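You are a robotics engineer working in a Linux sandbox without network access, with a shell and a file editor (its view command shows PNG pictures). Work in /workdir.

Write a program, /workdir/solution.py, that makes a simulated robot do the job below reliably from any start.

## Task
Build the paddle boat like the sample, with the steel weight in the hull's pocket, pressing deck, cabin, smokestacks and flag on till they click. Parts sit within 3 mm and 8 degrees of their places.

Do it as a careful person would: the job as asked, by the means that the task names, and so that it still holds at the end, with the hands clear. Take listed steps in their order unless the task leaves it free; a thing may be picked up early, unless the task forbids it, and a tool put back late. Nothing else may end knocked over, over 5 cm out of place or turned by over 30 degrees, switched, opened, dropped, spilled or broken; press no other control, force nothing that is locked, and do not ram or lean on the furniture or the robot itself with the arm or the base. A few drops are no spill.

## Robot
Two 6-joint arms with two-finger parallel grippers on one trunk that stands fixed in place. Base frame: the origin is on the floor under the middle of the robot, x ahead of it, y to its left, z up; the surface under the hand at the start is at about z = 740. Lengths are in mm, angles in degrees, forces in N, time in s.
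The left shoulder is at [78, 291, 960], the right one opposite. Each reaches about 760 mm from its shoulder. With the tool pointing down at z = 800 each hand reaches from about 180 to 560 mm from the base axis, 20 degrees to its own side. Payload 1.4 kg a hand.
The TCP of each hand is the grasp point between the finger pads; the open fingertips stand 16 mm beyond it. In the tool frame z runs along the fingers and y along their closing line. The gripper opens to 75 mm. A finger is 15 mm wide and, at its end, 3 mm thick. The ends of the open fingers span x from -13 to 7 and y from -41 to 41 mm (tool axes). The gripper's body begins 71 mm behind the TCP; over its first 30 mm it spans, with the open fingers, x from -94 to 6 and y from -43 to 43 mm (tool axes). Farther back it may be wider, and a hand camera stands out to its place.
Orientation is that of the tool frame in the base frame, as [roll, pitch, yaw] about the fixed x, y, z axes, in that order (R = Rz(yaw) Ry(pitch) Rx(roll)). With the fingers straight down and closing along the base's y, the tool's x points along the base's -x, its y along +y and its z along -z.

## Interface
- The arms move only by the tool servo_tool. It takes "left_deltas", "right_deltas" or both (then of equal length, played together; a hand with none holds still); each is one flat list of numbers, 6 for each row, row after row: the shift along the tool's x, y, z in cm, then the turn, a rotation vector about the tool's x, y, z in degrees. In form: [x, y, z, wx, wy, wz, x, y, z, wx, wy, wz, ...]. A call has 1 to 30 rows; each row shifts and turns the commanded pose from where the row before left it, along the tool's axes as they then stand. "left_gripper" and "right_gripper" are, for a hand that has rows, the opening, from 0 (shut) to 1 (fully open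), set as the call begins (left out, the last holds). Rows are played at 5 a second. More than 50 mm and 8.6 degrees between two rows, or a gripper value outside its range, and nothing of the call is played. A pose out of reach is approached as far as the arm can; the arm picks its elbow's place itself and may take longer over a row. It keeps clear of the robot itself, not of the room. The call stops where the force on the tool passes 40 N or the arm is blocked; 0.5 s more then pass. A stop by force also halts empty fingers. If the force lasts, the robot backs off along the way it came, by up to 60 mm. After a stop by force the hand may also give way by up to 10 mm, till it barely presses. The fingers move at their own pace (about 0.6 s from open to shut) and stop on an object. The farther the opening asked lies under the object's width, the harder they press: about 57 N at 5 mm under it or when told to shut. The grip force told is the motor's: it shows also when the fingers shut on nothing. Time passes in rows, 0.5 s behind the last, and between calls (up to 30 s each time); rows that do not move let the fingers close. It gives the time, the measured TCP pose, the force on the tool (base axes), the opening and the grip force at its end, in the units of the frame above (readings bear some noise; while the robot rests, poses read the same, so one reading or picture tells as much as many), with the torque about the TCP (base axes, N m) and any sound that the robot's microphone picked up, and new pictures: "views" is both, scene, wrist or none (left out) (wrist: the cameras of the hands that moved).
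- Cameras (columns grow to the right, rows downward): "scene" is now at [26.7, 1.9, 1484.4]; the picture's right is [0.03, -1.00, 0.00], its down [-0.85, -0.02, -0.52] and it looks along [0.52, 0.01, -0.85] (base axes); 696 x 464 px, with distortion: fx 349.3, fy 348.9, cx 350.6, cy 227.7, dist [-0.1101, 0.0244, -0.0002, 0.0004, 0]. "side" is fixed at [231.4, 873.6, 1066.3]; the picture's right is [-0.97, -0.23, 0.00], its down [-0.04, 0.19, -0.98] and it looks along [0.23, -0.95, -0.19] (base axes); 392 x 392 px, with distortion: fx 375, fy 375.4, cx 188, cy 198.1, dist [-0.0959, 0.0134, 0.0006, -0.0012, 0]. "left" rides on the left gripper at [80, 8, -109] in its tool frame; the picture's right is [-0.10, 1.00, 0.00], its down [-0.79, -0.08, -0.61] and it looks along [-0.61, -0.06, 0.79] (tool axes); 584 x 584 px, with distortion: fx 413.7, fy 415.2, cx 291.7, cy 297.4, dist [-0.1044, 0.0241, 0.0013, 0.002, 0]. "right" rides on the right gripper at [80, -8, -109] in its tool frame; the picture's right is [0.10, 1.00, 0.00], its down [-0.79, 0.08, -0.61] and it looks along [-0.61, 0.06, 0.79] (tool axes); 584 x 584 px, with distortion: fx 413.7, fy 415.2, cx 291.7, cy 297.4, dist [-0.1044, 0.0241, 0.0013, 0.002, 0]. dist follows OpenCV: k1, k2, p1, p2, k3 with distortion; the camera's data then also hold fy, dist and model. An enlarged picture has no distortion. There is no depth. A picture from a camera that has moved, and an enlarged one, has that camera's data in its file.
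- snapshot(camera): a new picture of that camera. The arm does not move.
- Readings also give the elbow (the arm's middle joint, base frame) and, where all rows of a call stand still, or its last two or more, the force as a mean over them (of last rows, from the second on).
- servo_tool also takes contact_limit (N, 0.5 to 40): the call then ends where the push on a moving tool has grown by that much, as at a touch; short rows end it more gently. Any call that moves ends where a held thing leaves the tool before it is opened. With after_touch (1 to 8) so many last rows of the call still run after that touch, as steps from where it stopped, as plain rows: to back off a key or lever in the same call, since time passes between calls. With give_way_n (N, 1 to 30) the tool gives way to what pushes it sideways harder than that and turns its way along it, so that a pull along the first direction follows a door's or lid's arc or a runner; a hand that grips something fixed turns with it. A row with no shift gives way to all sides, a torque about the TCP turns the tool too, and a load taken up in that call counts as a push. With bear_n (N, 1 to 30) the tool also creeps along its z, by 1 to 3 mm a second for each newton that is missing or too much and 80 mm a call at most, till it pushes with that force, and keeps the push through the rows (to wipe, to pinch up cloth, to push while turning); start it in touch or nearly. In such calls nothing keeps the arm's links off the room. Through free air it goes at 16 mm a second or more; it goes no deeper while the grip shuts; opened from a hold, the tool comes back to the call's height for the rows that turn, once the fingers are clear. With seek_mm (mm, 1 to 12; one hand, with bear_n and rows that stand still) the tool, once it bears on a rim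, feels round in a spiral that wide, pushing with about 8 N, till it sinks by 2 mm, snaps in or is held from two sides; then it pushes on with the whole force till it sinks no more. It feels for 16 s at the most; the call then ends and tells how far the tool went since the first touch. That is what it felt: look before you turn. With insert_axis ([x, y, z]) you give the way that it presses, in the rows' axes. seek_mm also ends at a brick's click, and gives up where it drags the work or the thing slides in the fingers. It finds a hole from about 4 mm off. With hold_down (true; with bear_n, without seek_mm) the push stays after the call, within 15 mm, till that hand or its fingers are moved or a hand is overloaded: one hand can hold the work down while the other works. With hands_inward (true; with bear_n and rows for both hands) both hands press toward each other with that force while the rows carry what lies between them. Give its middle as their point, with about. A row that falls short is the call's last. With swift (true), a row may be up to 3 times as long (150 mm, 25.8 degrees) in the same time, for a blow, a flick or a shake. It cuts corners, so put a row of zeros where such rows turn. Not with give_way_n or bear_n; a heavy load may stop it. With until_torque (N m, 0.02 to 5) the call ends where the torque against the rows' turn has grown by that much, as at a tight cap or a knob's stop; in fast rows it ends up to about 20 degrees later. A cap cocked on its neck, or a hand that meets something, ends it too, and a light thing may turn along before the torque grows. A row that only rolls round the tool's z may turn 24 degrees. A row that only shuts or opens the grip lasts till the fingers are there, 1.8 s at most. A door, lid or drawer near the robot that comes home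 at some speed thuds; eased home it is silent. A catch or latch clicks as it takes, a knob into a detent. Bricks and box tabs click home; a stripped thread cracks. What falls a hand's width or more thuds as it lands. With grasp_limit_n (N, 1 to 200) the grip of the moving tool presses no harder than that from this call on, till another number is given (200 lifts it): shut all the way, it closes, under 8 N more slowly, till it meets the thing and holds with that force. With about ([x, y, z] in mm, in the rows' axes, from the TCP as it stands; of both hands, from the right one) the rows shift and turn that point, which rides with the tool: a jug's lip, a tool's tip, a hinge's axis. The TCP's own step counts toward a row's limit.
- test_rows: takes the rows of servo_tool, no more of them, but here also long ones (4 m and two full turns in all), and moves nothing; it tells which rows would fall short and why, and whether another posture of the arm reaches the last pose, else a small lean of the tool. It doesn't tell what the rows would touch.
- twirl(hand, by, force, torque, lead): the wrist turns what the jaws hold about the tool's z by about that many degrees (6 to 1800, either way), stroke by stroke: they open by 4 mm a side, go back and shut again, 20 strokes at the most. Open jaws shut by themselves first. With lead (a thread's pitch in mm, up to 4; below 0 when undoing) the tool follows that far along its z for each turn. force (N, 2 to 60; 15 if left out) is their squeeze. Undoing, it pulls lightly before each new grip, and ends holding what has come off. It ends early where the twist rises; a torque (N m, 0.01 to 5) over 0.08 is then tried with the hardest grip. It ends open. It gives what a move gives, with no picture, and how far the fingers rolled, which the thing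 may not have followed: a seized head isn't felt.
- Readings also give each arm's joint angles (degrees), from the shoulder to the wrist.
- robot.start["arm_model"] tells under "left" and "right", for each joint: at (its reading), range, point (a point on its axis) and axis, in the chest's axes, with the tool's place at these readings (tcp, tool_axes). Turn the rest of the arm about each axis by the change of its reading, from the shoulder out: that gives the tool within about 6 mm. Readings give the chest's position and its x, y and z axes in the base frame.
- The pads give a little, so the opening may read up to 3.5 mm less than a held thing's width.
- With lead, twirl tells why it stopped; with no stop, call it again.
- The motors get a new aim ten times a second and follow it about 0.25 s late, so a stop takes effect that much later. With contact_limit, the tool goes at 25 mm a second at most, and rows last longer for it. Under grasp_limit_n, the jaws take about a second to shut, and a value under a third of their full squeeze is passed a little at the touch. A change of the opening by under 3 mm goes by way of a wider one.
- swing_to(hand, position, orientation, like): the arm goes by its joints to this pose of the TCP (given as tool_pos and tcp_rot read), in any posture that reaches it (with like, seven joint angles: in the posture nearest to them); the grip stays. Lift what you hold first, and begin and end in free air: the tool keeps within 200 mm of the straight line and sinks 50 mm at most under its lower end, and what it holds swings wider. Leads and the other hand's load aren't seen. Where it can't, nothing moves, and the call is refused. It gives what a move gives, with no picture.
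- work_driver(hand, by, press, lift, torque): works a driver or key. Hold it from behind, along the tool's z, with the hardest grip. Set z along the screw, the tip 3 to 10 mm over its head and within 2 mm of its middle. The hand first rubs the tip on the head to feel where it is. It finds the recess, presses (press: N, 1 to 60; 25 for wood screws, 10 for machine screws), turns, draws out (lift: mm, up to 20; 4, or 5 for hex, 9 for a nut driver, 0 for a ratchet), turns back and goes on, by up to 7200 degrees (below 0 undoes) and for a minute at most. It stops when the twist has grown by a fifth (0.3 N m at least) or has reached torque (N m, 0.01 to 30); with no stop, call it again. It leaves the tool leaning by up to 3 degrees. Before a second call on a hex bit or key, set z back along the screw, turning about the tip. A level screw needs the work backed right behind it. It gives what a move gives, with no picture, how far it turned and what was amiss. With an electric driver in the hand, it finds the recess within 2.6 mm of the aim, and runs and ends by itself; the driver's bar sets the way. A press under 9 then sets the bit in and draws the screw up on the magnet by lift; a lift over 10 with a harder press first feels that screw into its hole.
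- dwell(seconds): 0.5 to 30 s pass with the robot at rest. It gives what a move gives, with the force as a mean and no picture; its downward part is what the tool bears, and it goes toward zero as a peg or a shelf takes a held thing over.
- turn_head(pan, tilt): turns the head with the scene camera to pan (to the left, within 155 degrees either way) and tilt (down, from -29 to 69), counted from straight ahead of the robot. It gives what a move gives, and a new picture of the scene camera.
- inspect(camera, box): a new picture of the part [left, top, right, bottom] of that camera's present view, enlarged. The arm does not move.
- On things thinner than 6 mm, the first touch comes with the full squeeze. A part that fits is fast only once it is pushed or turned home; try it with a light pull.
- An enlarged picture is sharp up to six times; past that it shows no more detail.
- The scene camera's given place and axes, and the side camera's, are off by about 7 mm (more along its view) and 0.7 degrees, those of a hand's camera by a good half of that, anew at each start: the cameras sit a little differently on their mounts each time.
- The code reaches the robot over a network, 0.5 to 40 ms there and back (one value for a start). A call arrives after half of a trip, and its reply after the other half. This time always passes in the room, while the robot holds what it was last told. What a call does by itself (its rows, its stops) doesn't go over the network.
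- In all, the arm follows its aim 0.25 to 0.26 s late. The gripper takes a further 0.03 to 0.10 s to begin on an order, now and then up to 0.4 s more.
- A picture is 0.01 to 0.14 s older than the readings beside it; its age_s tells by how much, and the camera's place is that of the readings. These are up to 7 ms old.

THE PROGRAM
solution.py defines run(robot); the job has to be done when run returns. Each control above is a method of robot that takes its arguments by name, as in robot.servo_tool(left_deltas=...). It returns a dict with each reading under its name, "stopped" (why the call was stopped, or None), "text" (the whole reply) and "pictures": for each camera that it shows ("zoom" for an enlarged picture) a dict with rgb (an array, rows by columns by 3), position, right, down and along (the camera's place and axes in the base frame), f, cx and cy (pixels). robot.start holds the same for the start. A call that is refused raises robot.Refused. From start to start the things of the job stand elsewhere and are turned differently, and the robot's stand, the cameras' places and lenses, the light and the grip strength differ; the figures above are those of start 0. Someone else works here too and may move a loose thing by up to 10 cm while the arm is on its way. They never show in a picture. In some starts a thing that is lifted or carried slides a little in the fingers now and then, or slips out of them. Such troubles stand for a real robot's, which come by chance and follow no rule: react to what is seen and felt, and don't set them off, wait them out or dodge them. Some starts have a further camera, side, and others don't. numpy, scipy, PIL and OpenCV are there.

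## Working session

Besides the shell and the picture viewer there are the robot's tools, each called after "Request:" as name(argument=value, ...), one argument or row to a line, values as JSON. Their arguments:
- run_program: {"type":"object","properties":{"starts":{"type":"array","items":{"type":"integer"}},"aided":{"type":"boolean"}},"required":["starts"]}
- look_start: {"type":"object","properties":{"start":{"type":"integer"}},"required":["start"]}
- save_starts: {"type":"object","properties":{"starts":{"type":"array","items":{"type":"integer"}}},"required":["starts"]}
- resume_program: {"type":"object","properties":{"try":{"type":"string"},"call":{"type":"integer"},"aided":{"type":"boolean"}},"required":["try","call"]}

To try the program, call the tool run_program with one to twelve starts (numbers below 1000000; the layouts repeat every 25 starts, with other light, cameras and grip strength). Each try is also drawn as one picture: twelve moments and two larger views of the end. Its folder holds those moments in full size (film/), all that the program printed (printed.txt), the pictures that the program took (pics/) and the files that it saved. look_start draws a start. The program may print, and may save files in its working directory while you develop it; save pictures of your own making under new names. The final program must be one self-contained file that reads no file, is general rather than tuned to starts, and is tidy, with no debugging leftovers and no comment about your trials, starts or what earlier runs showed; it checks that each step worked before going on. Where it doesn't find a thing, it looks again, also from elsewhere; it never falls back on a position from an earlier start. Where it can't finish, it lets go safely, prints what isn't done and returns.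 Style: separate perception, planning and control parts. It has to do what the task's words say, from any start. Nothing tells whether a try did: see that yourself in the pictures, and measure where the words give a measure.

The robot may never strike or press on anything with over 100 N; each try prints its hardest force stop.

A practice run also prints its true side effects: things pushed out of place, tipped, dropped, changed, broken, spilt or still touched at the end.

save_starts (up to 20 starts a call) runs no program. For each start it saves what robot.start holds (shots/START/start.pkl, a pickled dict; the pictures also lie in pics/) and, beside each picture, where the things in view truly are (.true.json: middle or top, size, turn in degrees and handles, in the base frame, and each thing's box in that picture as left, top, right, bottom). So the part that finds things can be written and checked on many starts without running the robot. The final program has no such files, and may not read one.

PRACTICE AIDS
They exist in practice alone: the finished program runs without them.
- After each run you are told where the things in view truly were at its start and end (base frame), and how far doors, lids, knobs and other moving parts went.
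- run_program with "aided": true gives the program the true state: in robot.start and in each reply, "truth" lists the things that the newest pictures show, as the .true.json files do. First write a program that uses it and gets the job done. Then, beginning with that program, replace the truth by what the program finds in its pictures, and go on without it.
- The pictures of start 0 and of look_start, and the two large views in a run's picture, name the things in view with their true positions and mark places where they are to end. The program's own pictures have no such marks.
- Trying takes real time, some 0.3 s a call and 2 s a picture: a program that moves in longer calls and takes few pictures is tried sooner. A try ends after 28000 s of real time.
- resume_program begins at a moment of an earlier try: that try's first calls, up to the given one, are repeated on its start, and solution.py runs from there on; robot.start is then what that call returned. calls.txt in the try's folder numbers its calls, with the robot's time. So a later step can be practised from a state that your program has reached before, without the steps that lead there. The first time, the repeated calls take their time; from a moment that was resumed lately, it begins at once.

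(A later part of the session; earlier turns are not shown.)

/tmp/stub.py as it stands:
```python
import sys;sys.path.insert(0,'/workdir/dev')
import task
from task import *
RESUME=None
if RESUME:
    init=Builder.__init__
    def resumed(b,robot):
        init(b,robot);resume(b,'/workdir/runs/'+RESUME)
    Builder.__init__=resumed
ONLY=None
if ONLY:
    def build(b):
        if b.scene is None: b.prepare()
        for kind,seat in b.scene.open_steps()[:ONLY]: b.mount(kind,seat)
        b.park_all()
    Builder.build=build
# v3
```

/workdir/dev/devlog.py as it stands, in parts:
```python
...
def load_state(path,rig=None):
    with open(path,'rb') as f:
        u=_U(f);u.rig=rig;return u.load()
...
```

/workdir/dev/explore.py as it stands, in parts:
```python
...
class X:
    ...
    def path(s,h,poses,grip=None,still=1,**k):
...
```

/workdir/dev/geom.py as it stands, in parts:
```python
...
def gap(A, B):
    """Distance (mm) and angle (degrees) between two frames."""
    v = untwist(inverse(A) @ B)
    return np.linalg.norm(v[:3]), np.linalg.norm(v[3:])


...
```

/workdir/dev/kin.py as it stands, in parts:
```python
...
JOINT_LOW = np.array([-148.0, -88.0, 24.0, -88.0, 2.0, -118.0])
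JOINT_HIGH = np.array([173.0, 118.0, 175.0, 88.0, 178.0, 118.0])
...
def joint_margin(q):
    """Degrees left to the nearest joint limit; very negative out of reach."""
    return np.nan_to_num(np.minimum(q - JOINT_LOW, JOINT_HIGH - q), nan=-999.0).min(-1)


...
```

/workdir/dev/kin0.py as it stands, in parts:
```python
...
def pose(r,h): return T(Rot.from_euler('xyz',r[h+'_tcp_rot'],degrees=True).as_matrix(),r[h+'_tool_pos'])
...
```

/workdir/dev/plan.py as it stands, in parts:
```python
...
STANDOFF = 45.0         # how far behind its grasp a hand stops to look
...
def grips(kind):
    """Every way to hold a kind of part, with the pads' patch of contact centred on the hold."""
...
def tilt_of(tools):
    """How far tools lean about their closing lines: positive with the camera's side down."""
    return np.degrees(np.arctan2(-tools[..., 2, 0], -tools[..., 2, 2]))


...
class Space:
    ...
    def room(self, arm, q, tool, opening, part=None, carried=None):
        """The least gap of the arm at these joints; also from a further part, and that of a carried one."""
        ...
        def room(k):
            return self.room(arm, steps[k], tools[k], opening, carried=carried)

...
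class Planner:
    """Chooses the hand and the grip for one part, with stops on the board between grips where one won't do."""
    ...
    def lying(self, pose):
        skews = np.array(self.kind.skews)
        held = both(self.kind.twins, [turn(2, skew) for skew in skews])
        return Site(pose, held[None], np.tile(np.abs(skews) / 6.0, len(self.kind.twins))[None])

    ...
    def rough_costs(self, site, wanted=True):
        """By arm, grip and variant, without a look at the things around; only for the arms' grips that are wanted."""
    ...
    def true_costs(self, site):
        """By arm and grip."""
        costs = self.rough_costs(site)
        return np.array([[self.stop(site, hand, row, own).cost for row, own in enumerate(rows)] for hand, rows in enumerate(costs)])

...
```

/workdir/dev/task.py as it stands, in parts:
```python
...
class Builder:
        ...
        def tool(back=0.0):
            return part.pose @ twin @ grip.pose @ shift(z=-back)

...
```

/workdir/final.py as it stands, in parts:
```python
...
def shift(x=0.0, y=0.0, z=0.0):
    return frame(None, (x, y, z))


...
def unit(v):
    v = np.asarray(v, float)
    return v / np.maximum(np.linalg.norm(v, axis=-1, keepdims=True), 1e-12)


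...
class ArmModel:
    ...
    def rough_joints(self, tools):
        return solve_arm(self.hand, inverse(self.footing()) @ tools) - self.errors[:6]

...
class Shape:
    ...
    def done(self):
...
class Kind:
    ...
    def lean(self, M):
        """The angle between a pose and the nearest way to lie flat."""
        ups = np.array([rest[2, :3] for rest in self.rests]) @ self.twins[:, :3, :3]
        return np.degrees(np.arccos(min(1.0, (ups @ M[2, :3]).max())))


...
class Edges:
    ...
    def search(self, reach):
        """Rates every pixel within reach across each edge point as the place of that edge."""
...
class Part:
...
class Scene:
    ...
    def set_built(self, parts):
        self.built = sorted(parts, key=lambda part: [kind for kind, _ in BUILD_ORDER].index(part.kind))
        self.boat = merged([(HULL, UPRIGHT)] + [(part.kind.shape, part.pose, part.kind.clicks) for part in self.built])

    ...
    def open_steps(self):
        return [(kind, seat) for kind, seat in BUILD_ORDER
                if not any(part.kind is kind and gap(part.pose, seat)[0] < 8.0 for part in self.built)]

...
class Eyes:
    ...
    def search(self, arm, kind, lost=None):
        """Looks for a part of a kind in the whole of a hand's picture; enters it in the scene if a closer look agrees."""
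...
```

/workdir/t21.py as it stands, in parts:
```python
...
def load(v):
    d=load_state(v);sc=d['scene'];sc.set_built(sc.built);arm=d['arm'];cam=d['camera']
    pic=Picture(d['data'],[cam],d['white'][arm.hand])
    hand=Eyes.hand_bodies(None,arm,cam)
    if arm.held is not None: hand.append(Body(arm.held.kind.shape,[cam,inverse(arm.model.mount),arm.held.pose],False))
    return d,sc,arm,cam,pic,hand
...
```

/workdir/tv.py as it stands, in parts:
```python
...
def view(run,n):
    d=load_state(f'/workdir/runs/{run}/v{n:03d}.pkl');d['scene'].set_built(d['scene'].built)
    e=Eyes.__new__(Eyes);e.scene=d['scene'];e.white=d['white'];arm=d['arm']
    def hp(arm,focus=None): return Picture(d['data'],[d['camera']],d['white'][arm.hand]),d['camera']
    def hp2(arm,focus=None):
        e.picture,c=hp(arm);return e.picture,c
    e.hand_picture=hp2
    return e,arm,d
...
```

```bash
cd /workdir; python - <<'E'
import cv2,sys
sys.path.insert(0,'dev')
from tools0 import sheet
r='runs/054_start313/'
ims=[]
for n in (313,330,463):
    im=cv2.imread(r+'o%03d_flag.jpg'%n);h=im.shape[0]
    c=im[int(.12*h):int(.72*h),int(.3*h):int(.7*h)]
    ims.append(cv2.resize((255*(c/255.)**.6).astype('uint8'),(520,780)))
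cv2.imwrite('v/a.png',cv2.hconcat(ims))
E
```

```text
(no output)
```

View /workdir/v/a.png

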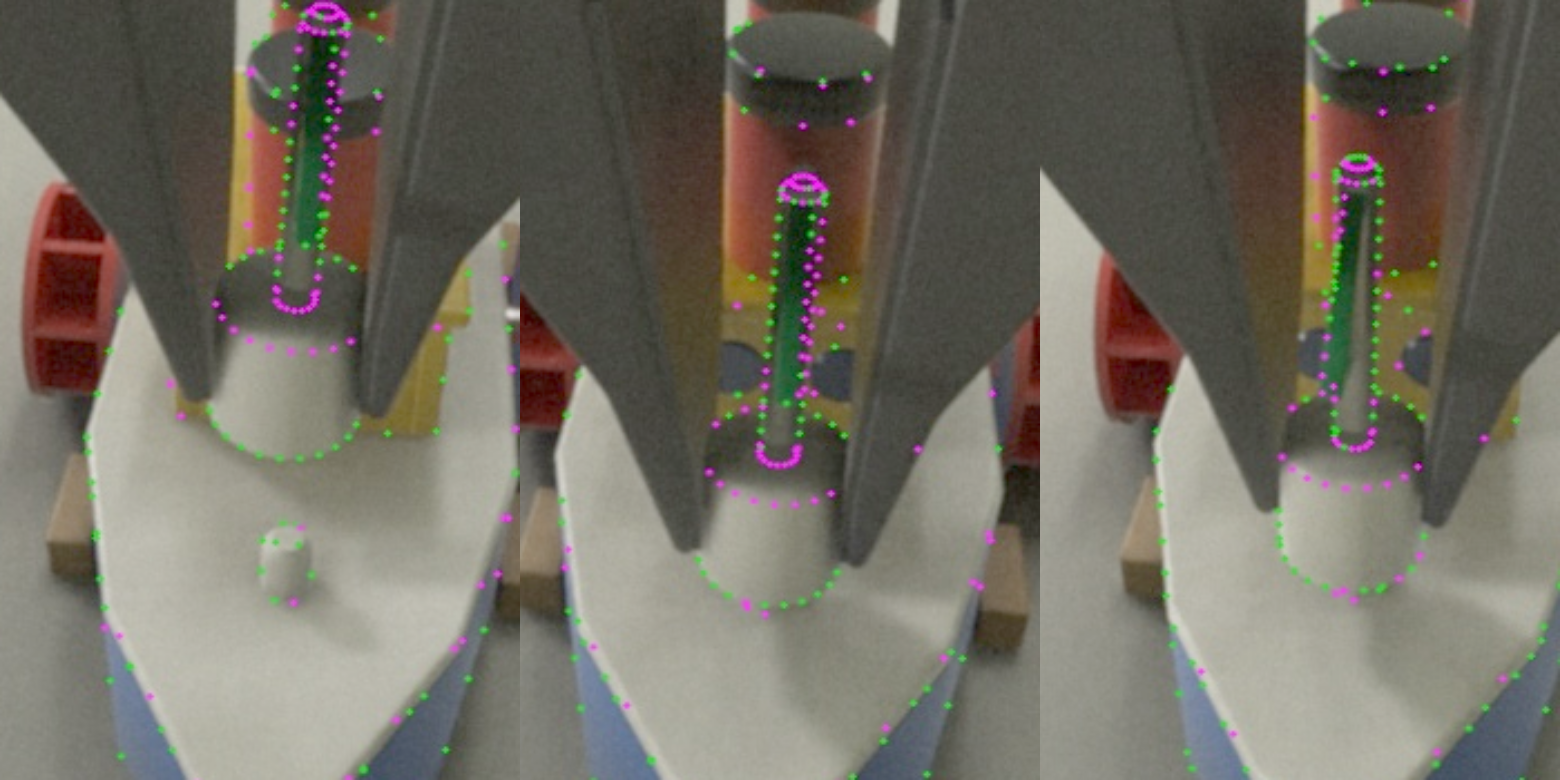

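```bash
cd /workdir; cat > solution.py <<'E'
def run(robot):
    r=robot.snapshot(camera='right')
    for x in r.get('truth') or []:
        if 'flag' in x['name'] or 'deck' in x['name'] or 'stack' in x['name']: print(x)
E
cat > t44.py <<'E'
import sys,time;sys.path.insert(0,'dev')
from task import *
from collections import Counter
d=load_state(sys.argv[1])
scene=d['eyes']['scene'];scene.set_built(scene.built);arms=d['b']['arms']
kind,seat=scene.open_steps()[0]
part=min((p for p in scene.loose if p.kind is kind),key=lambda p:gap(p.pose,seat)[0])
P=Planner(scene,arms,part);start=P.lying(part.pose)
rough=P.rough_costs(start).min(2);true=P.true_costs(start)
print((rough<np.inf).sum(1),(true<np.inf).sum(1))
rows=[]
for h,r in np.argwhere(rough<np.inf):
    arm,g=arms[h],P.grips[r];tool=part.pose@g.pose;q=arm.model.rough_joints(tool)
    rooms=[P.space.room(arm,q,M,g.width) for M in (tool,shift(z=12)@tool)]+[P.space.room(arm,arm.model.rough_joints(tool@shift(z=-b)),tool@shift(z=-b),g.width+7,part) for b in (0,8,20,45)]
    rows.append((min(rooms),arm.hand,tilt_of(tool),np.degrees(np.arctan2(*tool[1::-1,0])),rough[h,r],true[h,r],np.array(rooms)))
for r in sorted(rows,key=lambda r:-r[0])[:14]: print('%.1f %s tilt %.0f cam %.0f rough %.2f true %.2f'%r[:6],r[6])
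E
python t44.py runs/054_start285/c237.pkl; python t44.py runs/037_start235/c238.pkl
```

```text
[28 50] [0 0]
-1.9 left tilt 35 cam -164 rough 1.16 true inf [-1.9  0.8 -1.9  1.7  2.9  5.5]
-3.1 left tilt 35 cam -164 rough 1.16 true inf [-3.1  0.9 -3.1  1.7  2.9  5.5]
-5.5 right tilt -15 cam 46 rough 2.09 true inf [-5.5 -2.4 -5.5 -5.5 -5.5 11. ]
-5.8 right tilt -15 cam 46 rough 2.12 true inf [-5.8 -2.6 -5.8 -5.8 -5.8 12.5]
-6.9 left tilt 40 cam -164 rough 0.97 true inf [-6.9 -2.1 -6.9 -3.5  4.8 10.1]
-7.1 left tilt 40 cam -164 rough 0.96 true inf [-7.1 -3.3 -7.1 -4.2  3.7  8.7]
-9.3 left tilt 35 cam -134 rough 0.51 true inf [-9.3 -9.2 -9.3 -5.  -0.3 10.3]
-9.3 right tilt 35 cam -134 rough 2.34 true inf [-9.3 -9.2 -9.3 -5.  -0.3 10.3]
-11.2 left tilt 35 cam -134 rough 0.50 true inf [-11.2  -9.3 -11.2  -5.   -0.6   8.9]
-11.2 right tilt 35 cam -134 rough 2.29 true inf [-11.2  -9.3 -11.2  -5.   -0.6   8.9]
-12.0 left tilt 45 cam -164 rough 0.87 true inf [-12.   -6.3 -12.   -7.6  -0.3   9.9]
-13.5 right tilt -20 cam 46 rough 1.72 true inf [-13.5  -9.4 -13.5 -13.5 -13.5   3.3]
-13.7 left tilt 45 cam -164 rough 0.87 true inf [-13.7  -6.4 -13.7  -9.5  -1.9   8.7]
-13.7 right tilt -20 cam 46 rough 1.75 true inf [-13.7  -9.5 -13.7 -13.7 -13.7   5.3]
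[30 50] [2 0]
3.4 left tilt 30 cam -164 rough 2.16 true 2.16 [ 5.7  8.8  3.4  4.   5.  10.7]
3.4 left tilt 30 cam -164 rough 2.10 true 2.10 [5.5 8.  3.4 3.6 5.1 9.2]
-1.2 left tilt 35 cam -164 rough 1.13 true inf [-1.2  6.4 -1.2  4.   5.  10.3]
-2.5 left tilt 35 cam -164 rough 1.12 true inf [-2.5  6.3 -2.5  2.6  5.1  8.9]
-6.5 left tilt 40 cam -164 rough 0.94 true inf [-6.5 -1.2 -6.5 -2.6  5.  10.1]
-6.5 right tilt -15 cam 46 rough 1.91 true inf [-6.5 -3.4 -6.5 -6.5 -6.5 11. ]
-6.7 right tilt -15 cam 46 rough 1.94 true inf [-6.7 -3.6 -6.7 -6.7 -6.2 12.5]
-6.8 left tilt 40 cam -164 rough 0.93 true inf [-6.8 -2.4 -6.8 -3.4  4.9  8.7]
-8.5 left tilt 35 cam -134 rough 0.48 true inf [-8.5 -8.2 -8.5 -3.9  0.2 10.3]
-8.5 right tilt 35 cam -134 rough 2.19 true inf [-8.5 -8.2 -8.5 -3.9  0.2 10.3]
-10.4 left tilt 35 cam -134 rough 0.48 true inf [-10.4  -8.3 -10.4  -4.   -0.2   8.9]
-10.4 right tilt 35 cam -134 rough 2.15 true inf [-10.4  -8.3 -10.4  -4.   -0.2   8.9]
-11.0 left tilt 45 cam -165 rough 0.86 true inf [-11.   -5.7 -11.   -6.4   0.6   9.9]
-12.7 left tilt 45 cam -165 rough 0.86 true inf [-12.7  -5.9 -12.7  -8.3  -0.9   8.7]
```

Request:
resume_program(
  try="054_start313",
  call=330,
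  aided=true,
)

```text
start 313: the program ran to its end; ended at 474 s after 1 calls; force stops 0; side effects: boat flag is still touched; picture: runs/055_start313/film.png
truly, at the start (base frame, mm): steel weight middle [515.0, -70.0, 745.0], turned 43.0 degrees; paddle wheel axle middle [699.0, -81.0, 770.0], turned 31.0 degrees; orange life ring middle [190.0, -546.0, 757.0], turned 0.0 degrees; white deck middle [669.0, -303.0, 764.0], turned 19.0 degrees; yellow cabin middle [446.0, -196.0, 768.0], turned -3.0 degrees; red smokestack middle [176.0, -460.0, 765.0], turned -74.0 degrees; red smokestack middle [361.0, -303.0, 765.0], turned -111.0 degrees; green flag middle [241.0, -388.0, 775.0], turned 89.0 degrees; blue hull middle [482.0, -331.0, 766.0], turned -135.0 degrees; boat work board middle [472.0, -330.0, 750.0], turned -135.0 degrees; sample boat middle [355.0, -557.0, 793.0], turned -135.0 degrees
truly, at the end (base frame, mm): steel weight middle [496.0, -317.0, 761.0], turned 45.0 degrees; paddle wheel axle middle [497.0, -318.0, 772.0], turned -135.0 degrees; orange life ring middle [525.0, -289.0, 788.0], turned -19.0 degrees; white deck middle [482.0, -331.0, 788.0], turned -135.0 degrees; yellow cabin middle [487.0, -326.0, 799.0], turned 46.0 degrees; red smokestack middle [477.0, -336.0, 821.0], turned 62.0 degrees; red smokestack middle [498.0, -315.0, 821.0], turned -112.0 degrees; green flag middle [446.0, -368.0, 815.0], turned -134.0 degrees; blue hull middle [482.0, -331.0, 766.0], turned -135.0 degrees; boat work board middle [472.0, -330.0, 750.0], turned -135.0 degrees; sample boat middle [355.0, -557.0, 793.0], turned -135.0 degrees
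{'name': 'white deck', 'centre': [482.0, -331.0, 788.0], 'size': [154.0, 58.0, 24.0], 'yaw': -135.0, 'tilt': 0, 'foot_top_z': [776.0, 800.0]}
{'name': 'red smokestack', 'centre': [477.0, -336.0, 821.0], 'size': [19.0, 19.0, 27.0], 'yaw': 62.0, 'tilt': 0, 'foot_top_z': [807.0, 834.0]}
{'name': 'red smokestack', 'centre': [498.0, -315.0, 821.0], 'size': [19.0, 19.0, 27.0], 'yaw': -112.0, 'tilt': 0, 'foot_top_z': [807.0, 834.0]}
{'name': 'green flag', 'centre': [446.0, -368.0, 815.0], 'size': [30.0, 16.0, 47.0], 'yaw': -134.0, 'tilt': 3, 'foot_top_z': [790.0, 839.0]}
```

```bash
cd /workdir; cp /tmp/stub.py solution.py; cat > t45.py <<'E'
import sys,glob,re,os;sys.path.insert(0,'dev')
from task import *
K={'flag':FLAG,'smokestack':STACK,'cabin':CABIN,'life':RING,'deck':DECK}
rows=[]
for f in sorted(glob.glob('runs/0[3-5]*/log.txt')):
    if int(f[5:8])<36: continue
    seq=[];kind=None
    def flush():
        if kind in K and len(seq)>1 and seq[-1][1][2]<K[kind].lead-K[kind].bite:
            v=os.path.dirname(f)+'/v%03d.pkl'%seq[-1][0]
            if os.path.exists(v):
                a=load_state(v)['arm'];view=unit((a.tool@a.held.pose)[:3,3]-a.eye)
                hs=np.array([s[1][2] for s in seq[:-1]])-K[kind].lead
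                h=unit(view[:2]);o=seq[-1][1]
                rows.append((kind,f[5:17],len(hs),hs.min(),np.median(hs),o[:2]@h,o[0]*h[1]-o[1]*h[0],-view[2]/np.linalg.norm(view[:2]),o[2]))
    for l in open(f):
        if ' PLAN ' in l: flush();seq=[];kind=l.split('PLAN')[1].split()[0]
        m=re.search(r'^ *(\d+) .*sunk \S+ \[(.*?)\] \[(.*?)\]',l)
        if m: seq.append((int(m[1]),np.array(m[3].split(),float)))
    flush()
for k in K:
    R=[r for r in rows if r[0]==k];A=np.array([r[2:] for r in R])
    if not len(R): continue
    print(k,len(R),'min h mean %.2f sd %.2f'%(A[:,1].mean(),A[:,1].std()),'along mean %.2f sd %.2f'%(A[:,3].mean(),A[:,3].std()),'across sd %.2f'%A[:,4].std(),'corr %.2f'%np.corrcoef(A[:,1]/A[:,5],A[:,3])[0,1],np.round(np.polyfit(A[:,1]/A[:,5],A[:,3],1)*100))
    for r in R:
        if r[2]>2: print('   ',r[1],r[2],np.array(r[3:]))
E
python t45.py
```

```text
flag 37 min h mean -1.88 sd 0.97 along mean 0.38 sd 0.47 across sd 0.42 corr -0.31 [-0. 41.]
    036_start234 4 [-2.6 -2.5  0.7  0.3  1.4 -0. ]
    051_start278 4 [-2.5 -2.5  0.6  0.1  1.6  2. ]
    051_start288 22 [-3.  -2.7  1.5 -0.6  1.   4.2]
smokestack 50 min h mean -0.96 sd 0.83 along mean -0.04 sd 0.65 across sd 0.31 corr -0.21 [ -9. -14.]
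    051_start280 3 [-0.3 -0.2 -0.8 -0.6  1.1  4.1]
cabin 38 min h mean -0.73 sd 0.76 along mean 0.03 sd 0.17 across sd 0.28 corr 0.11 [1. 4.]
life 18 min h mean -1.22 sd 0.56 along mean -0.74 sd 0.57 across sd 0.73 corr 0.03 [  1. -72.]
deck 5 min h mean 0.50 sd 0.36 along mean 0.21 sd 0.63 across sd 0.31 corr 0.09 [11. 13.]
```

```bash
cd /workdir; cat > t46.py <<'E'
import sys,glob,os;sys.path.insert(0,'dev')
from task import *
seen=set()
dirs=sorted([d for p in ('036','037','043','051','054') for d in glob.glob('runs/%s_*'%p)],reverse=True)
for r in dirs:
    n=int(r.split('start')[1])%25
    if n in seen or n%2!=int(sys.argv[1]): continue
    cs=sorted(glob.glob(r+'/c[0-9]*.pkl'))
    if len(cs)<8: continue
    seen.add(n);done=set();out=[]
    for f in cs:
        d=load_state(f);scene=d['eyes']['scene'];scene.set_built(scene.built);arms=d['b']['arms']
        if len(scene.built) in done or not scene.open_steps(): continue
        kind,seat=scene.open_steps()[0]
        part=min((p for p in scene.loose if p.kind is kind),key=lambda p:gap(p.pose,seat)[0],default=None)
        if part is None: continue
        done.add(len(scene.built))
        P=Planner(scene,arms,part);c=P.true_costs(P.lying(part.pose))+P.grip_costs
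        out.append('%s %d/%.1f'%(kind.name.split()[-1][:5],(c<np.inf).sum(),c.min()))
    print(n,r[5:],' | '.join(out),flush=True)
E
(python t46.py 0 > /tmp/a0.txt 2>&1 & python t46.py 1 > /tmp/a1.txt 2>&1; wait); cat /tmp/a0.txt /tmp/a1.txt | sort -n
```

```text
0 051_start275 weigh 91/0.0 | axle 71/0.1 | deck 34/0.7 | ring 74/0.2 | cabin 432/0.2 | smoke 94/0.0 | smoke 46/0.0 | flag 168/0.1
1 051_start276 weigh 96/0.1 | axle 21/0.8 | deck 139/0.4 | ring 36/0.3 | cabin 3/3.9 | smoke 89/0.0 | smoke 52/0.0 | flag 231/0.1
2 054_start302 weigh 1/6.5 | axle 97/0.3 | deck 144/0.7 | ring 45/0.2 | cabin 64/1.1 | smoke 62/0.0 | flag 40/0.1
3 051_start278 weigh 85/0.0 | axle 74/0.0 | deck 10/3.0 | ring 17/0.3 | cabin 489/0.0 | smoke 87/0.1 | smoke 47/0.0 | flag 176/0.0
4 051_start279 weigh 106/0.2 | axle 72/0.1 | deck 44/0.9 | ring 4/3.8 | cabin 513/0.1 | smoke 56/0.0 | smoke 43/0.0 | flag 214/0.1
5 051_start280 weigh 95/0.1 | axle 24/0.0 | deck 162/0.3 | ring 70/0.2 | cabin 125/0.6 | smoke 94/0.0 | smoke 47/0.0 | flag 175/0.0
6 054_start281 weigh 62/0.0 | axle 72/0.1 | deck 118/0.4 | ring 47/0.2 | cabin 205/0.8 | smoke 25/0.2 | smoke 82/0.0 | flag 181/0.0
7 054_start282 weigh 88/0.4 | axle 55/0.0 | deck 99/0.4 | ring 48/0.3 | cabin 508/0.1 | smoke 95/0.0 | smoke 48/0.0 | flag 312/0.0
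8 054_start283 weigh 93/0.1 | axle 55/0.0 | deck 619/0.1 | ring 10/2.0 | cabin 100/0.7 | smoke 84/0.1 | smoke 49/0.0 | flag 156/0.0
9 054_start284 weigh 5/2.0 | axle 28/0.1 | deck 74/0.5 | ring 44/0.2 | cabin 405/0.2 | smoke 95/0.0 | smoke 56/0.0 | flag 153/0.0
10 054_start285 weigh 20/1.1 | axle 66/0.2 | deck 443/0.2 | ring 36/0.3 | cabin 2/3.9 | smoke 77/0.1 | smoke 81/0.0 | flag 0/inf
11 054_start286 weigh 15/5.3 | axle 26/0.8 | deck 119/0.4 | ring 61/0.2 | cabin 516/0.2 | smoke 94/0.0 | smoke 47/0.0 | flag 108/0.0
12 054_start287 weigh 50/0.0 | axle 33/0.3 | deck 7/1.4 | ring 16/0.6 | cabin 668/0.2 | smoke 55/0.1 | smoke 47/0.0 | flag 74/0.1
13 054_start313 weigh 56/0.5 | axle 13/1.2 | deck 71/2.8 | ring 34/0.2 | cabin 499/0.0 | smoke 54/0.0 | flag 200/0.0
14 037_start239 weigh 66/0.1 | axle 21/0.6 | deck 244/0.6 | ring 72/0.3 | cabin 488/0.2 | smoke 89/0.0 | smoke 90/0.1 | flag 136/0.0
15 054_start315 weigh 8/1.3 | axle 92/0.1 | deck 17/1.6 | ring 30/0.2 | cabin 9/4.4 | smoke 57/0.0 | smoke 47/0.0 | flag 147/0.0
16 037_start241 weigh 75/0.5 | axle 110/0.1 | deck 51/1.1 | ring 54/0.4 | cabin 381/0.7 | smoke 52/0.0 | smoke 46/0.0 | flag 74/0.1
17 037_start242 weigh 68/0.2 | axle 46/0.1 | deck 30/0.9 | ring 36/0.3 | cabin 546/0.3 | smoke 13/0.3 | smoke 47/0.0 | flag 88/0.1
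18 037_start243 weigh 68/0.5 | axle 51/0.0 | deck 7/0.6 | ring 9/2.2 | cabin 120/0.2 | smoke 95/0.0 | smoke 47/0.0 | flag 5/2.2
19 037_start244 weigh 82/0.0 | axle 69/0.1 | deck 84/0.8 | ring 36/0.3 | cabin 533/0.0 | smoke 4/1.1 | smoke 14/1.0 | flag 9/1.1
20 037_start245 weigh 55/1.0 | axle 72/0.2 | deck 101/0.4 | ring 14/0.6 | cabin 533/0.0 | smoke 85/0.0 | smoke 47/0.0 | flag 73/0.0
21 051_start271 weigh 6/1.8 | axle 109/0.2 | deck 83/1.0 | ring 34/0.4 | cabin 466/0.1 | smoke 81/0.1 | smoke 58/0.0 | flag 181/0.1
22 051_start272 weigh 54/0.1 | axle 51/0.1 | deck 20/2.7 | ring 40/0.3 | cabin 13/4.1 | smoke 51/0.0 | smoke 47/0.1 | flag 77/0.1
23 051_start273 weigh 59/0.1 | axle 48/0.3 | deck 60/2.9 | ring 73/0.2 | cabin 13/1.7 | smoke 91/0.0 | smoke 95/0.0 | flag 3/1.6
24 043_start249 weigh 22/0.3 | axle 65/0.0 | deck 25/5.4 | ring 0/inf | cabin 116/0.8 | smoke 81/0.0 | smoke 59/0.0 | flag 345/0.1
```

```bash
cd /workdir; sed -n 1,85p dev/kin.py; python - <<'E'
import pickle
s=pickle.load(open('/workdir/shots/0/start.pkl','rb')) if __import__('os').path.exists('/workdir/shots/0/start.pkl') else None
print([j['range'] for j in s['arm_model']['left']['joints']] if s and 'joints' in s['arm_model']['left'] else s and s['arm_model']['left'])
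E
cat > t47.py <<'E'
import sys,glob,os;sys.path.insert(0,'dev')
from task import *
import plan
CASES=[('051_start276',4),('054_start302',0),('051_start279',3),('054_start284',0),('054_start285',4),('054_start285',7),('037_start243',7),('037_start244',5),('051_start273',7),('043_start249',3),('051_start271',0)]
def case(r,n):
    for f in sorted(glob.glob('runs/'+r+'/c[0-9]*.pkl')):
        d=load_state(f);scene=d['eyes']['scene']
        if len(scene.built)==n: break
    scene.set_built(scene.built);arms=d['b']['arms'];kind,seat=scene.open_steps()[0]
    return scene,arms,min((p for p in scene.loose if p.kind is kind),key=lambda p:gap(p.pose,seat)[0]),seat
if __name__=='__main__':
  for r,n in CASES:
    scene,arms,part,seat=case(r,n);P=Planner(scene,arms,part);site=P.lying(part.pose);rows=[]
    for arm in arms:
        for g in P.grips:
            best=None
            for k,h in enumerate(site.held[0]):
                tool=site.pose@h@g.pose
                if tool[2,2]>-0.5: continue
                q=np.array([arm.model.rough_joints(M) for M in (tool,tool@shift(z=-STANDOFF),shift(z=40)@tool)])
                m=np.nan_to_num(joint_margin(q),nan=-99)
                if m.min()<-4: continue
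                room=P.space.room(arm,q[0],tool,g.width)
                if room<-6: continue
                rooms=[room]+[P.space.room(arm,arm.model.rough_joints(tool@shift(z=-b)),tool@shift(z=-b),min(75,g.width+7),Part(part.kind,site.pose@part.kind.twins[k*len(part.kind.twins)//len(site.held[0])])) for b in (0,8,20,45)]
                joint=np.minimum(q-JOINT_LOW,JOINT_HIGH-q).min(0).argmin()+1
                row=(min(min(rooms)-1.2,m.min()-2),arm.hand,g.width,tilt_of(tool),joint,m,np.array(rooms))
                best=row if best is None or row[0]>best[0] else best
            if best: rows.append(best)
    rows.sort(key=lambda r:-r[0])
    print(r,part.kind.name,part.middle,'lean %.0f'%part.kind.lean(part.pose),[sum(x[0]>t for x in rows) for t in (0,-1,-2,-4)])
    for x in rows[:6]: print('   %.1f %s w%d tilt %.0f J%d'%x[:5],x[5],x[6],flush=True)
E
python t47.py
```

```text
import numpy as np
from copy import copy
from geom import *

HANDS = ("left", "right")
SIDE = {"left": -1.0, "right": 1.0}
JOINT_LOW = np.array([-148.0, -88.0, 24.0, -88.0, 2.0, -118.0])
JOINT_HIGH = np.array([173.0, 118.0, 175.0, 88.0, 178.0, 118.0])
UPPER_ARM, FOREARM, FOREARM_BEND = 264.0, np.hypot(245.0, 60.0), np.degrees(np.arctan2(60.0, 245.0))
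WRIST_LINK, TOOL_LENGTH, TOOL_CRANK = 74.0, 166.3, 44.0
TOOL_DOWN = np.diag([-1.0, 1.0, -1.0, 1.0])


def arm_root(hand):
    return np.array([60.0, -300.0 * SIDE[hand], 960.0])


def arm_links(hand, q):
    """Frames behind each of the six joints, then the tool's frame."""
    s = SIDE[hand]
    steps = (frame(None, arm_root(hand)) @ turn(2, s * q[0]),
             shift(20.0) @ turn(1, q[1]),
             shift(z=UPPER_ARM) @ turn(1, q[2] - 90),
             shift(245.0, 0, 60.0) @ turn(1, q[3] - 90),
             shift(z=-WRIST_LINK) @ turn(0, -s * (q[4] - 90)),
             turn(2, -s * q[5]),
             shift(-TOOL_CRANK, 0, -TOOL_LENGTH) @ TOOL_DOWN)
    links, M = [], np.eye(4)
    for step in steps:
        M = M @ step
        links.append(M)
    return links


def forward(hand, q):
    return arm_links(hand, q)[-1]


def solve_arm(hand, tools):
    """Joint angles for one tool frame or a stack of them; NaN where the arm is too short."""
    tools = np.asarray(tools)
    s = SIDE[hand]
    x, z, p = tools[..., :3, 0], tools[..., :3, 2], tools[..., :3, 3]
    w = p - TOOL_CRANK * x - TOOL_LENGTH * z - arm_root(hand)
    azimuth = np.arctan2(w[..., 1], w[..., 0])
    out = np.stack([np.cos(azimuth), np.sin(azimuth), 0 * azimuth], -1)
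    across = np.stack([-np.sin(azimuth), np.cos(azimuth), 0 * azimuth], -1)
    lean = np.arctan2((z * out).sum(-1), -z[..., 2])
    swing = np.arcsin(np.clip((z * across).sum(-1), -1, 1))
    ahead = out * np.cos(lean)[..., None] + np.sin(lean)[..., None] * np.array([0, 0, 1.0])
    roll = np.arctan2((x * np.cross(z, ahead)).sum(-1), -(x * ahead).sum(-1))
    r = np.hypot(w[..., 0], w[..., 1]) - 20.0 - WRIST_LINK * np.sin(lean)
    h = w[..., 2] + WRIST_LINK * np.cos(lean)
    with np.errstate(invalid="ignore"):
        bend = np.arccos((r * r + h * h - UPPER_ARM ** 2 - FOREARM ** 2) / (2 * UPPER_ARM * FOREARM))
    shoulder = np.degrees(np.arctan2(r, h) - np.arctan2(FOREARM * np.sin(bend), UPPER_ARM + FOREARM * np.cos(bend)))
    elbow = np.degrees(bend) + FOREARM_BEND
    return np.stack([s * np.degrees(azimuth), shoulder, elbow, 180 - np.degrees(lean) - shoulder - elbow,
                     90 - s * np.degrees(swing), -s * np.degrees(roll)], -1)


def joint_margin(q):
    """Degrees left to the nearest joint limit; very negative out of reach."""
    return np.nan_to_num(np.minimum(q - JOINT_LOW, JOINT_HIGH - q), nan=-999.0).min(-1)


def joint_axes(hand, links):
    s = SIDE[hand]
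    axes = [s * links[0][:3, 2], links[1][:3, 1], links[2][:3, 1], links[3][:3, 1], -s * links[4][:3, 0], -s * links[5][:3, 2]]
    return np.array(axes), np.array([link[:3, 3] for link in links[:6]])


def jacobian(hand, q, point):
    """Shift (mm) of a point in the tool's frame, and turn (degrees), for a degree at each joint; in the base's axes."""
    links = arm_links(hand, q)
    axes, origins = joint_axes(hand, links)
    return np.vstack([np.radians(np.cross(axes, apply(links[-1], point) - origins)).T, axes.T])


STIFFNESS = np.radians([80.0, 80.0, 80.0, 10.0, 10.0, 10.0])    # N m for each degree between command and joint
DEAD_BAND = np.array([0.25, 0.8, 0.65, 0.48, 0.42, 0.43])       # degrees of command that friction swallows
BACKLASH = np.array([0.155, 0.04, 0.015, 0.03, 0.07, 0.07])
FLEX = np.array([0.0, 0.045, 0.03, 0.25, 0.7, 0.0])             # degrees of unread sag for each N m
MASSES = ((1, 1.3, (0, 0, 132)), (2, 1.0, (125, 0, 45)), (3, 0.45, (30, 0, -55)), (4, 0.4, (0, 0, 0)), (5, 0.7, (0, 0, -70)))
# Balls that cover the arm down to the gripper's body: link, middle, radius.
{'at': [28.15, 10.18, 0.0, 95.55, 73.67, 89.56, 27.82], 'range': [[-148.0, 173.0], [-88.0, 118.0], [0.0, 0.0], [2.0, 175.0], [-88.0, 88.0], [2.0, 178.0], [-118.0, 118.0]], 'point': [[60.0, 300.0, -40.9], [77.6, 290.5, 0.0], [77.6, 290.5, 0.0], [118.8, 268.5, 259.8], [341.0, 149.6, 251.2], [376.6, 130.6, 177.6], [341.9, 148.8, 141.9]], 'axis': [[0.0, 0.0, -1.0], [0.4718, 0.8817, 0.0], [0.0, 0.0, 0.0], [0.4718, 0.8817, 0.0], [0.4718, 0.8817, 0.0], [0.8817, -0.4717, 0.0104], [-0.0055, 0.0118, 0.9999]], 'slides': [False, False, False, False, False, False, False], 'tcp': [298.7, 147.5, 10.6], 'tool_axes': [[-1.0, 0.0057, -0.0056], [0.0057, 0.9999, -0.0117], [0.0055, -0.0118, -0.9999]]}
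051_start276 cabin [-264.7  144.4    3.8] lean 0 [np.int64(3), np.int64(4), np.int64(6), np.int64(7)]
   0.8 left w8 tilt 50 J3 [54.4 65.4 53.1] [ 5.7  2.   4.9 14.3 39.2]
   0.8 left w8 tilt 50 J3 [58.6 70.4 57.4] [ 7.2  2.   5.  14.4 36.2]
   0.8 left w8 tilt 50 J3 [53.5 65.9 52.3] [ 5.1  2.   5.  14.4 36.4]
   -1.0 left w8 tilt 50 J3 [48.2 59.6 46.8] [ 0.2  0.2  4.9 14.3 34. ]
   -1.0 left w8 tilt 45 J3 [51.1 62.4 49.3] [ 0.2  0.2  5.2 14.2 31.7]
   -1.6 left w56 tilt 45 J3 [47.1 58.2 46. ] [-0.2 -0.2 -0.4  3.5 22.4]
054_start302 steel weight [-132.2  131.9    2.5] lean 22 [np.int64(0), np.int64(0), np.int64(0), np.int64(2)]
   -2.3 right w18 tilt 44 J3 [29.1 30.9 26.6] [-1.1 -1.1 -0.2  0.9 20.1]
   -3.5 right w18 tilt 48 J5 [52.2 50.4 52.2] [-2.  -2.3 -1.8 -0.9 18. ]
051_start279 life ring [18.1 72.7  5. ] lean 0 [np.int64(4), np.int64(6), np.int64(6), np.int64(8)]
   2.3 left w28 tilt 40 J3 [21.2 37.7 18.3] [4.1 3.5 4.9 8.3 8.3]
   2.3 left w28 tilt 45 J3 [13.2 29.2  9.7] [4.1 3.5 4.7 6.1 6.9]
   1.0 left w28 tilt 40 J3 [21.5 37.9 18.6] [2.2 2.2 4.2 7.  7. ]
   1.0 left w28 tilt 45 J3 [13.3 29.3 10. ] [2.2 2.2 4.  5.2 5.8]
   -0.7 left w28 tilt 50 J3 [22.  35.6 20.2] [0.5 0.5 2.7 4.3 6. ]
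   -0.7 right w28 tilt 50 J3 [16.4 38.  14.6] [0.5 0.5 2.7 4.3 6. ]
054_start284 steel weight [ 21.1 118.3   5.5] lean 0 [np.int64(5), np.int64(7), np.int64(9), np.int64(14)]
   0.8 left w40 tilt 40 J3 [23.  32.9 19.2] [ 2.7  2.   3.3 12.7 38.5]
   0.8 right w40 tilt 40 J3 [43.8 54.  41.7] [ 2.7  2.   3.3 12.7 38.5]
   0.7 right w40 tilt 50 J3 [61.4 72.5 60.5] [ 1.9  1.9  3.6 10.5 30.8]
   0.6 right w40 tilt 45 J3 [54.4 65.3 53. ] [ 1.8  1.8  3.7 11.3 26.3]
   0.6 right w40 tilt 45 J3 [54.4 65.4 53.2] [ 1.8  1.8  3.5  8.4 26.3]
   -0.6 right w40 tilt 35 J3 [34.  44.2 31.2] [ 0.6  0.6  2.  10.5 26. ]
054_start285 cabin [-168.7  150.     3.8] lean 0 [np.int64(2), np.int64(3), np.int64(3), np.int64(3)]
   0.8 left w8 tilt 50 J3 [69.  64.6 75.4] [ 5.2  2.   4.9 14.3 39.2]
   0.8 left w8 tilt 50 J3 [70.4 66.7 73.5] [ 4.4  2.   4.9 14.3 38.7]
   -0.0 left w56 tilt 45 J2 [67.9 69.3 71.6] [ 1.2  1.2  3.4  3.5 22.5]
   -4.1 left w56 tilt 50 J3 [68.  65.7 74.4] [-2.9 -2.9  2.3  4.9 26.2]
   -5.0 left w8 tilt 55 J5 [61.5 59.5 61.5] [-3.8 -3.8  0.9  0.1  5.3]
   -5.0 left w8 tilt 55 J4 [60.5 59.7 67.1] [-3.8 -3.8  0.9  7.8 22.2]
054_start285 flag [94.3 75.9 23.4] lean 0 [np.int64(0), np.int64(0), np.int64(2), np.int64(3)]
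   -1.4 right w16 tilt -10 J3 [9.4 2.2 0.6] [ 1.   1.   1.   1.8 11. ]
   -2.0 right w16 tilt -10 J3 [9.4 1.6 0. ] [ 0.7  0.7  0.7  3.2 12.2]
   -3.9 left w16 tilt 35 J3 [26.  34.5 22. ] [-2.7 -2.7  2.8  5.   8.6]
   -4.1 left w16 tilt 30 J3 [11.6 21.9  3.7] [-2.9 -2.9 -2.1 -0.8  1.7]
   -4.2 left w16 tilt 30 J3 [11.4 21.6  2.9] [-3.  -3.  -2.1 -0.9  1.7]
   -5.3 left w16 tilt 35 J3 [26.1 34.7 22.2] [-4.1 -4.1  1.3  5.1  8.6]
037_start243 flag [ 305.5 -143.5   11.4] lean 0 [np.int64(5), np.int64(12), np.int64(23), np.int64(55)]
   2.2 right w16 tilt 25 J3 [27.1 26.3 29.9] [7.5 3.4 4.1 7.3 8. ]
   1.9 right w16 tilt 20 J3 [32.  31.8 34.8] [ 6.8  3.1  4.1  8.7 14.3]
   0.8 right w16 tilt 25 J3 [27.  26.1 29.7] [5.5 2.  3.5 6.3 6.2]
   0.8 right w16 tilt 15 J3 [37.  37.5 39.7] [ 5.6  2.   4.   8.2 13.3]
   0.4 right w16 tilt 0 J4 [52.6 47.2 48.3] [ 1.6  1.6  3.5  6.2 11.7]
   -0.1 right w16 tilt -5 J4 [50.5 41.  42.4] [ 1.1  1.1  3.6  5.6 11.9]
037_start244 smokestack [-89.5 113.7  13.4] lean 0 [np.int64(4), np.int64(5), np.int64(5), np.int64(6)]
   2.3 left w19 tilt 45 J3 [10.9 33.7  6.1] [ 5.2  3.5  3.6  9.1 43.1]
   2.3 left w19 tilt 50 J3 [24.4 42.8 22.5] [11.6  3.5  3.5  8.6 40.5]
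   2.2 left w19 tilt 45 J3 [13.6 36.1 10.3] [ 8.5  3.4  3.5  5.  40.3]
   2.2 left w19 tilt 50 J3 [23.2 42.3 21.7] [ 4.6  3.4  3.5  4.9 33.5]
   -0.7 left w19 tilt 49 J3 [ 5.3 29.   1.7] [ 0.5  0.5  3.7  6.6 30.2]
   -3.5 left w19 tilt 55 J3 [21.3 38.9 19.9] [-2.3 -2.3  2.3  8.1 23.6]
051_start273 flag [ 242.2 -151.4   11.4] lean 0 [np.int64(3), np.int64(14), np.int64(28), np.int64(67)]
   0.9 right w16 tilt 15 J3 [40.2 40.9 43. ] [ 2.1  2.1  2.6  2.2 11.7]
   0.5 right w16 tilt 0 J4 [54.8 50.  51. ] [ 1.7  1.7  3.5  4.9 11.6]
   0.1 right w16 tilt -20 J4 [32.9 23.6 26.4] [ 1.3  1.3  3.7  5.1 13.1]
   -0.0 right w16 tilt -5 J4 [52.3 43.1 44.5] [ 1.2  1.2  2.6  2.6 11.9]
   -0.0 right w16 tilt -5 J4 [53.4 44.2 45.5] [ 1.2  1.2  3.6  5.7 11.9]
   -0.1 right w16 tilt 5 J3 [49.6 51.5 52.1] [ 1.1  1.1  3.4  3.6 10.3]
043_start249 life ring [ 222.4 -139.5   -7. ] lean 0 [np.int64(0), np.int64(0), np.int64(0), np.int64(0)]
   -5.6 right w28 tilt 40 J3 [28.5 24.4 30.3] [-4.4 -4.4  4.9 13.5 -0.1]
   -6.0 left w28 tilt 35 J3 [28.  31.6 24.9] [-4.8 -4.8  4.9 13.9  4.2]
   -6.0 right w28 tilt 35 J3 [33.  29.8 35.1] [-4.8 -4.8  4.9 13.9 11.1]
   -6.2 right w28 tilt 15 J3 [53.4 53.3 55.9] [-5.  -5.   2.7 15.5 37.6]
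   -6.3 left w28 tilt -30 J6 [3.2 5.8 3.1] [-5.1 -5.1  1.8 13.5 10.8]
   -6.3 left w28 tilt 30 J3 [20.1 23.7 15.7] [-5.1 -5.1  4.5 14.4 23.8]
051_start271 steel weight [-117.3   61.7    5.5] lean 0 [np.int64(5), np.int64(5), np.int64(5), np.int64(8)]
   2.3 left w40 tilt 40 J3 [10.3 27.8  4.7] [ 5.8  3.5  3.8 12.1 40.1]
   2.3 left w40 tilt 45 J3 [25.7 39.6 23.4] [ 5.8  3.5  3.7 11.3 36.7]
   1.0 left w40 tilt 50 J3 [35.7 48.6 34.5] [ 2.2  2.2  3.6 10.5 21.2]
   0.8 left w40 tilt 45 J3 [25.7 39.8 23.6] [ 2.1  2.   3.5  8.4 33.6]
   0.8 left w40 tilt 40 J3 [10.7 28.3  5.8] [ 2.1  2.   3.5  9.1 36.5]
   -2.0 left w40 tilt 35 J3 [ 7.4 27.9 -0. ] [ 2.1  2.   2.  10.4 28.3]
```

```bash
cd /workdir; ls; wc -l dev/*.py; cat solution.py
```

```text
all_truth.txt
bench.py
build.py
cal.pkl
dev
dev_solution.py
ed.py
exp_pop.py
exp_pull.py
exp_re.py
final.py
fing.pkl
lg.sh
mont.py
ov.py
pics
runs
shots
solution.py
st1.py
st2.py
st3.py
st4.py
st5.py
st6.py
start0
t1.py
t10.py
t11.py
t12.py
t13.py
t14.py
t15.py
t16.py
t17.py
t18.py
t19.py
t2.py
t20.py
t21.py
t22.py
t23.py
t24.py
t25.py
t26.py
t27.py
t28.py
t29.py
t3.py
t30.py
t31.py
t32.py
t33.py
t34.py
t35.py
t36.py
t37.py
t38.py
t39.py
t4.py
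t40.py
t41.py
t42.py
t43.py
t44.py
t45.py
t46.py
t47.py
t5.py
t6.py
t7.py
t8.py
t9.py
tv.py
v
   256 dev/arm.py
    61 dev/devlog.py
    52 dev/explore.py
   290 dev/eyes.py
   254 dev/fit.py
    80 dev/geom.py
   169 dev/kin.py
    21 dev/kin0.py
   268 dev/models.py
   474 dev/plan.py
    85 dev/pm.py
   174 dev/scene.py
   264 dev/see.py
   175 dev/shapes.py
   418 dev/task.py
    59 dev/tools0.py
    18 dev/truth.py
  3118 total
import sys;sys.path.insert(0,'/workdir/dev')
import task
from task import *
RESUME=None
if RESUME:
    init=Builder.__init__
    def resumed(b,robot):
        init(b,robot);resume(b,'/workdir/runs/'+RESUME)
    Builder.__init__=resumed
ONLY=None
if ONLY:
    def build(b):
        if b.scene is None: b.prepare()
        for kind,seat in b.scene.open_steps()[:ONLY]: b.mount(kind,seat)
        b.park_all()
    Builder.build=build
# v3
```

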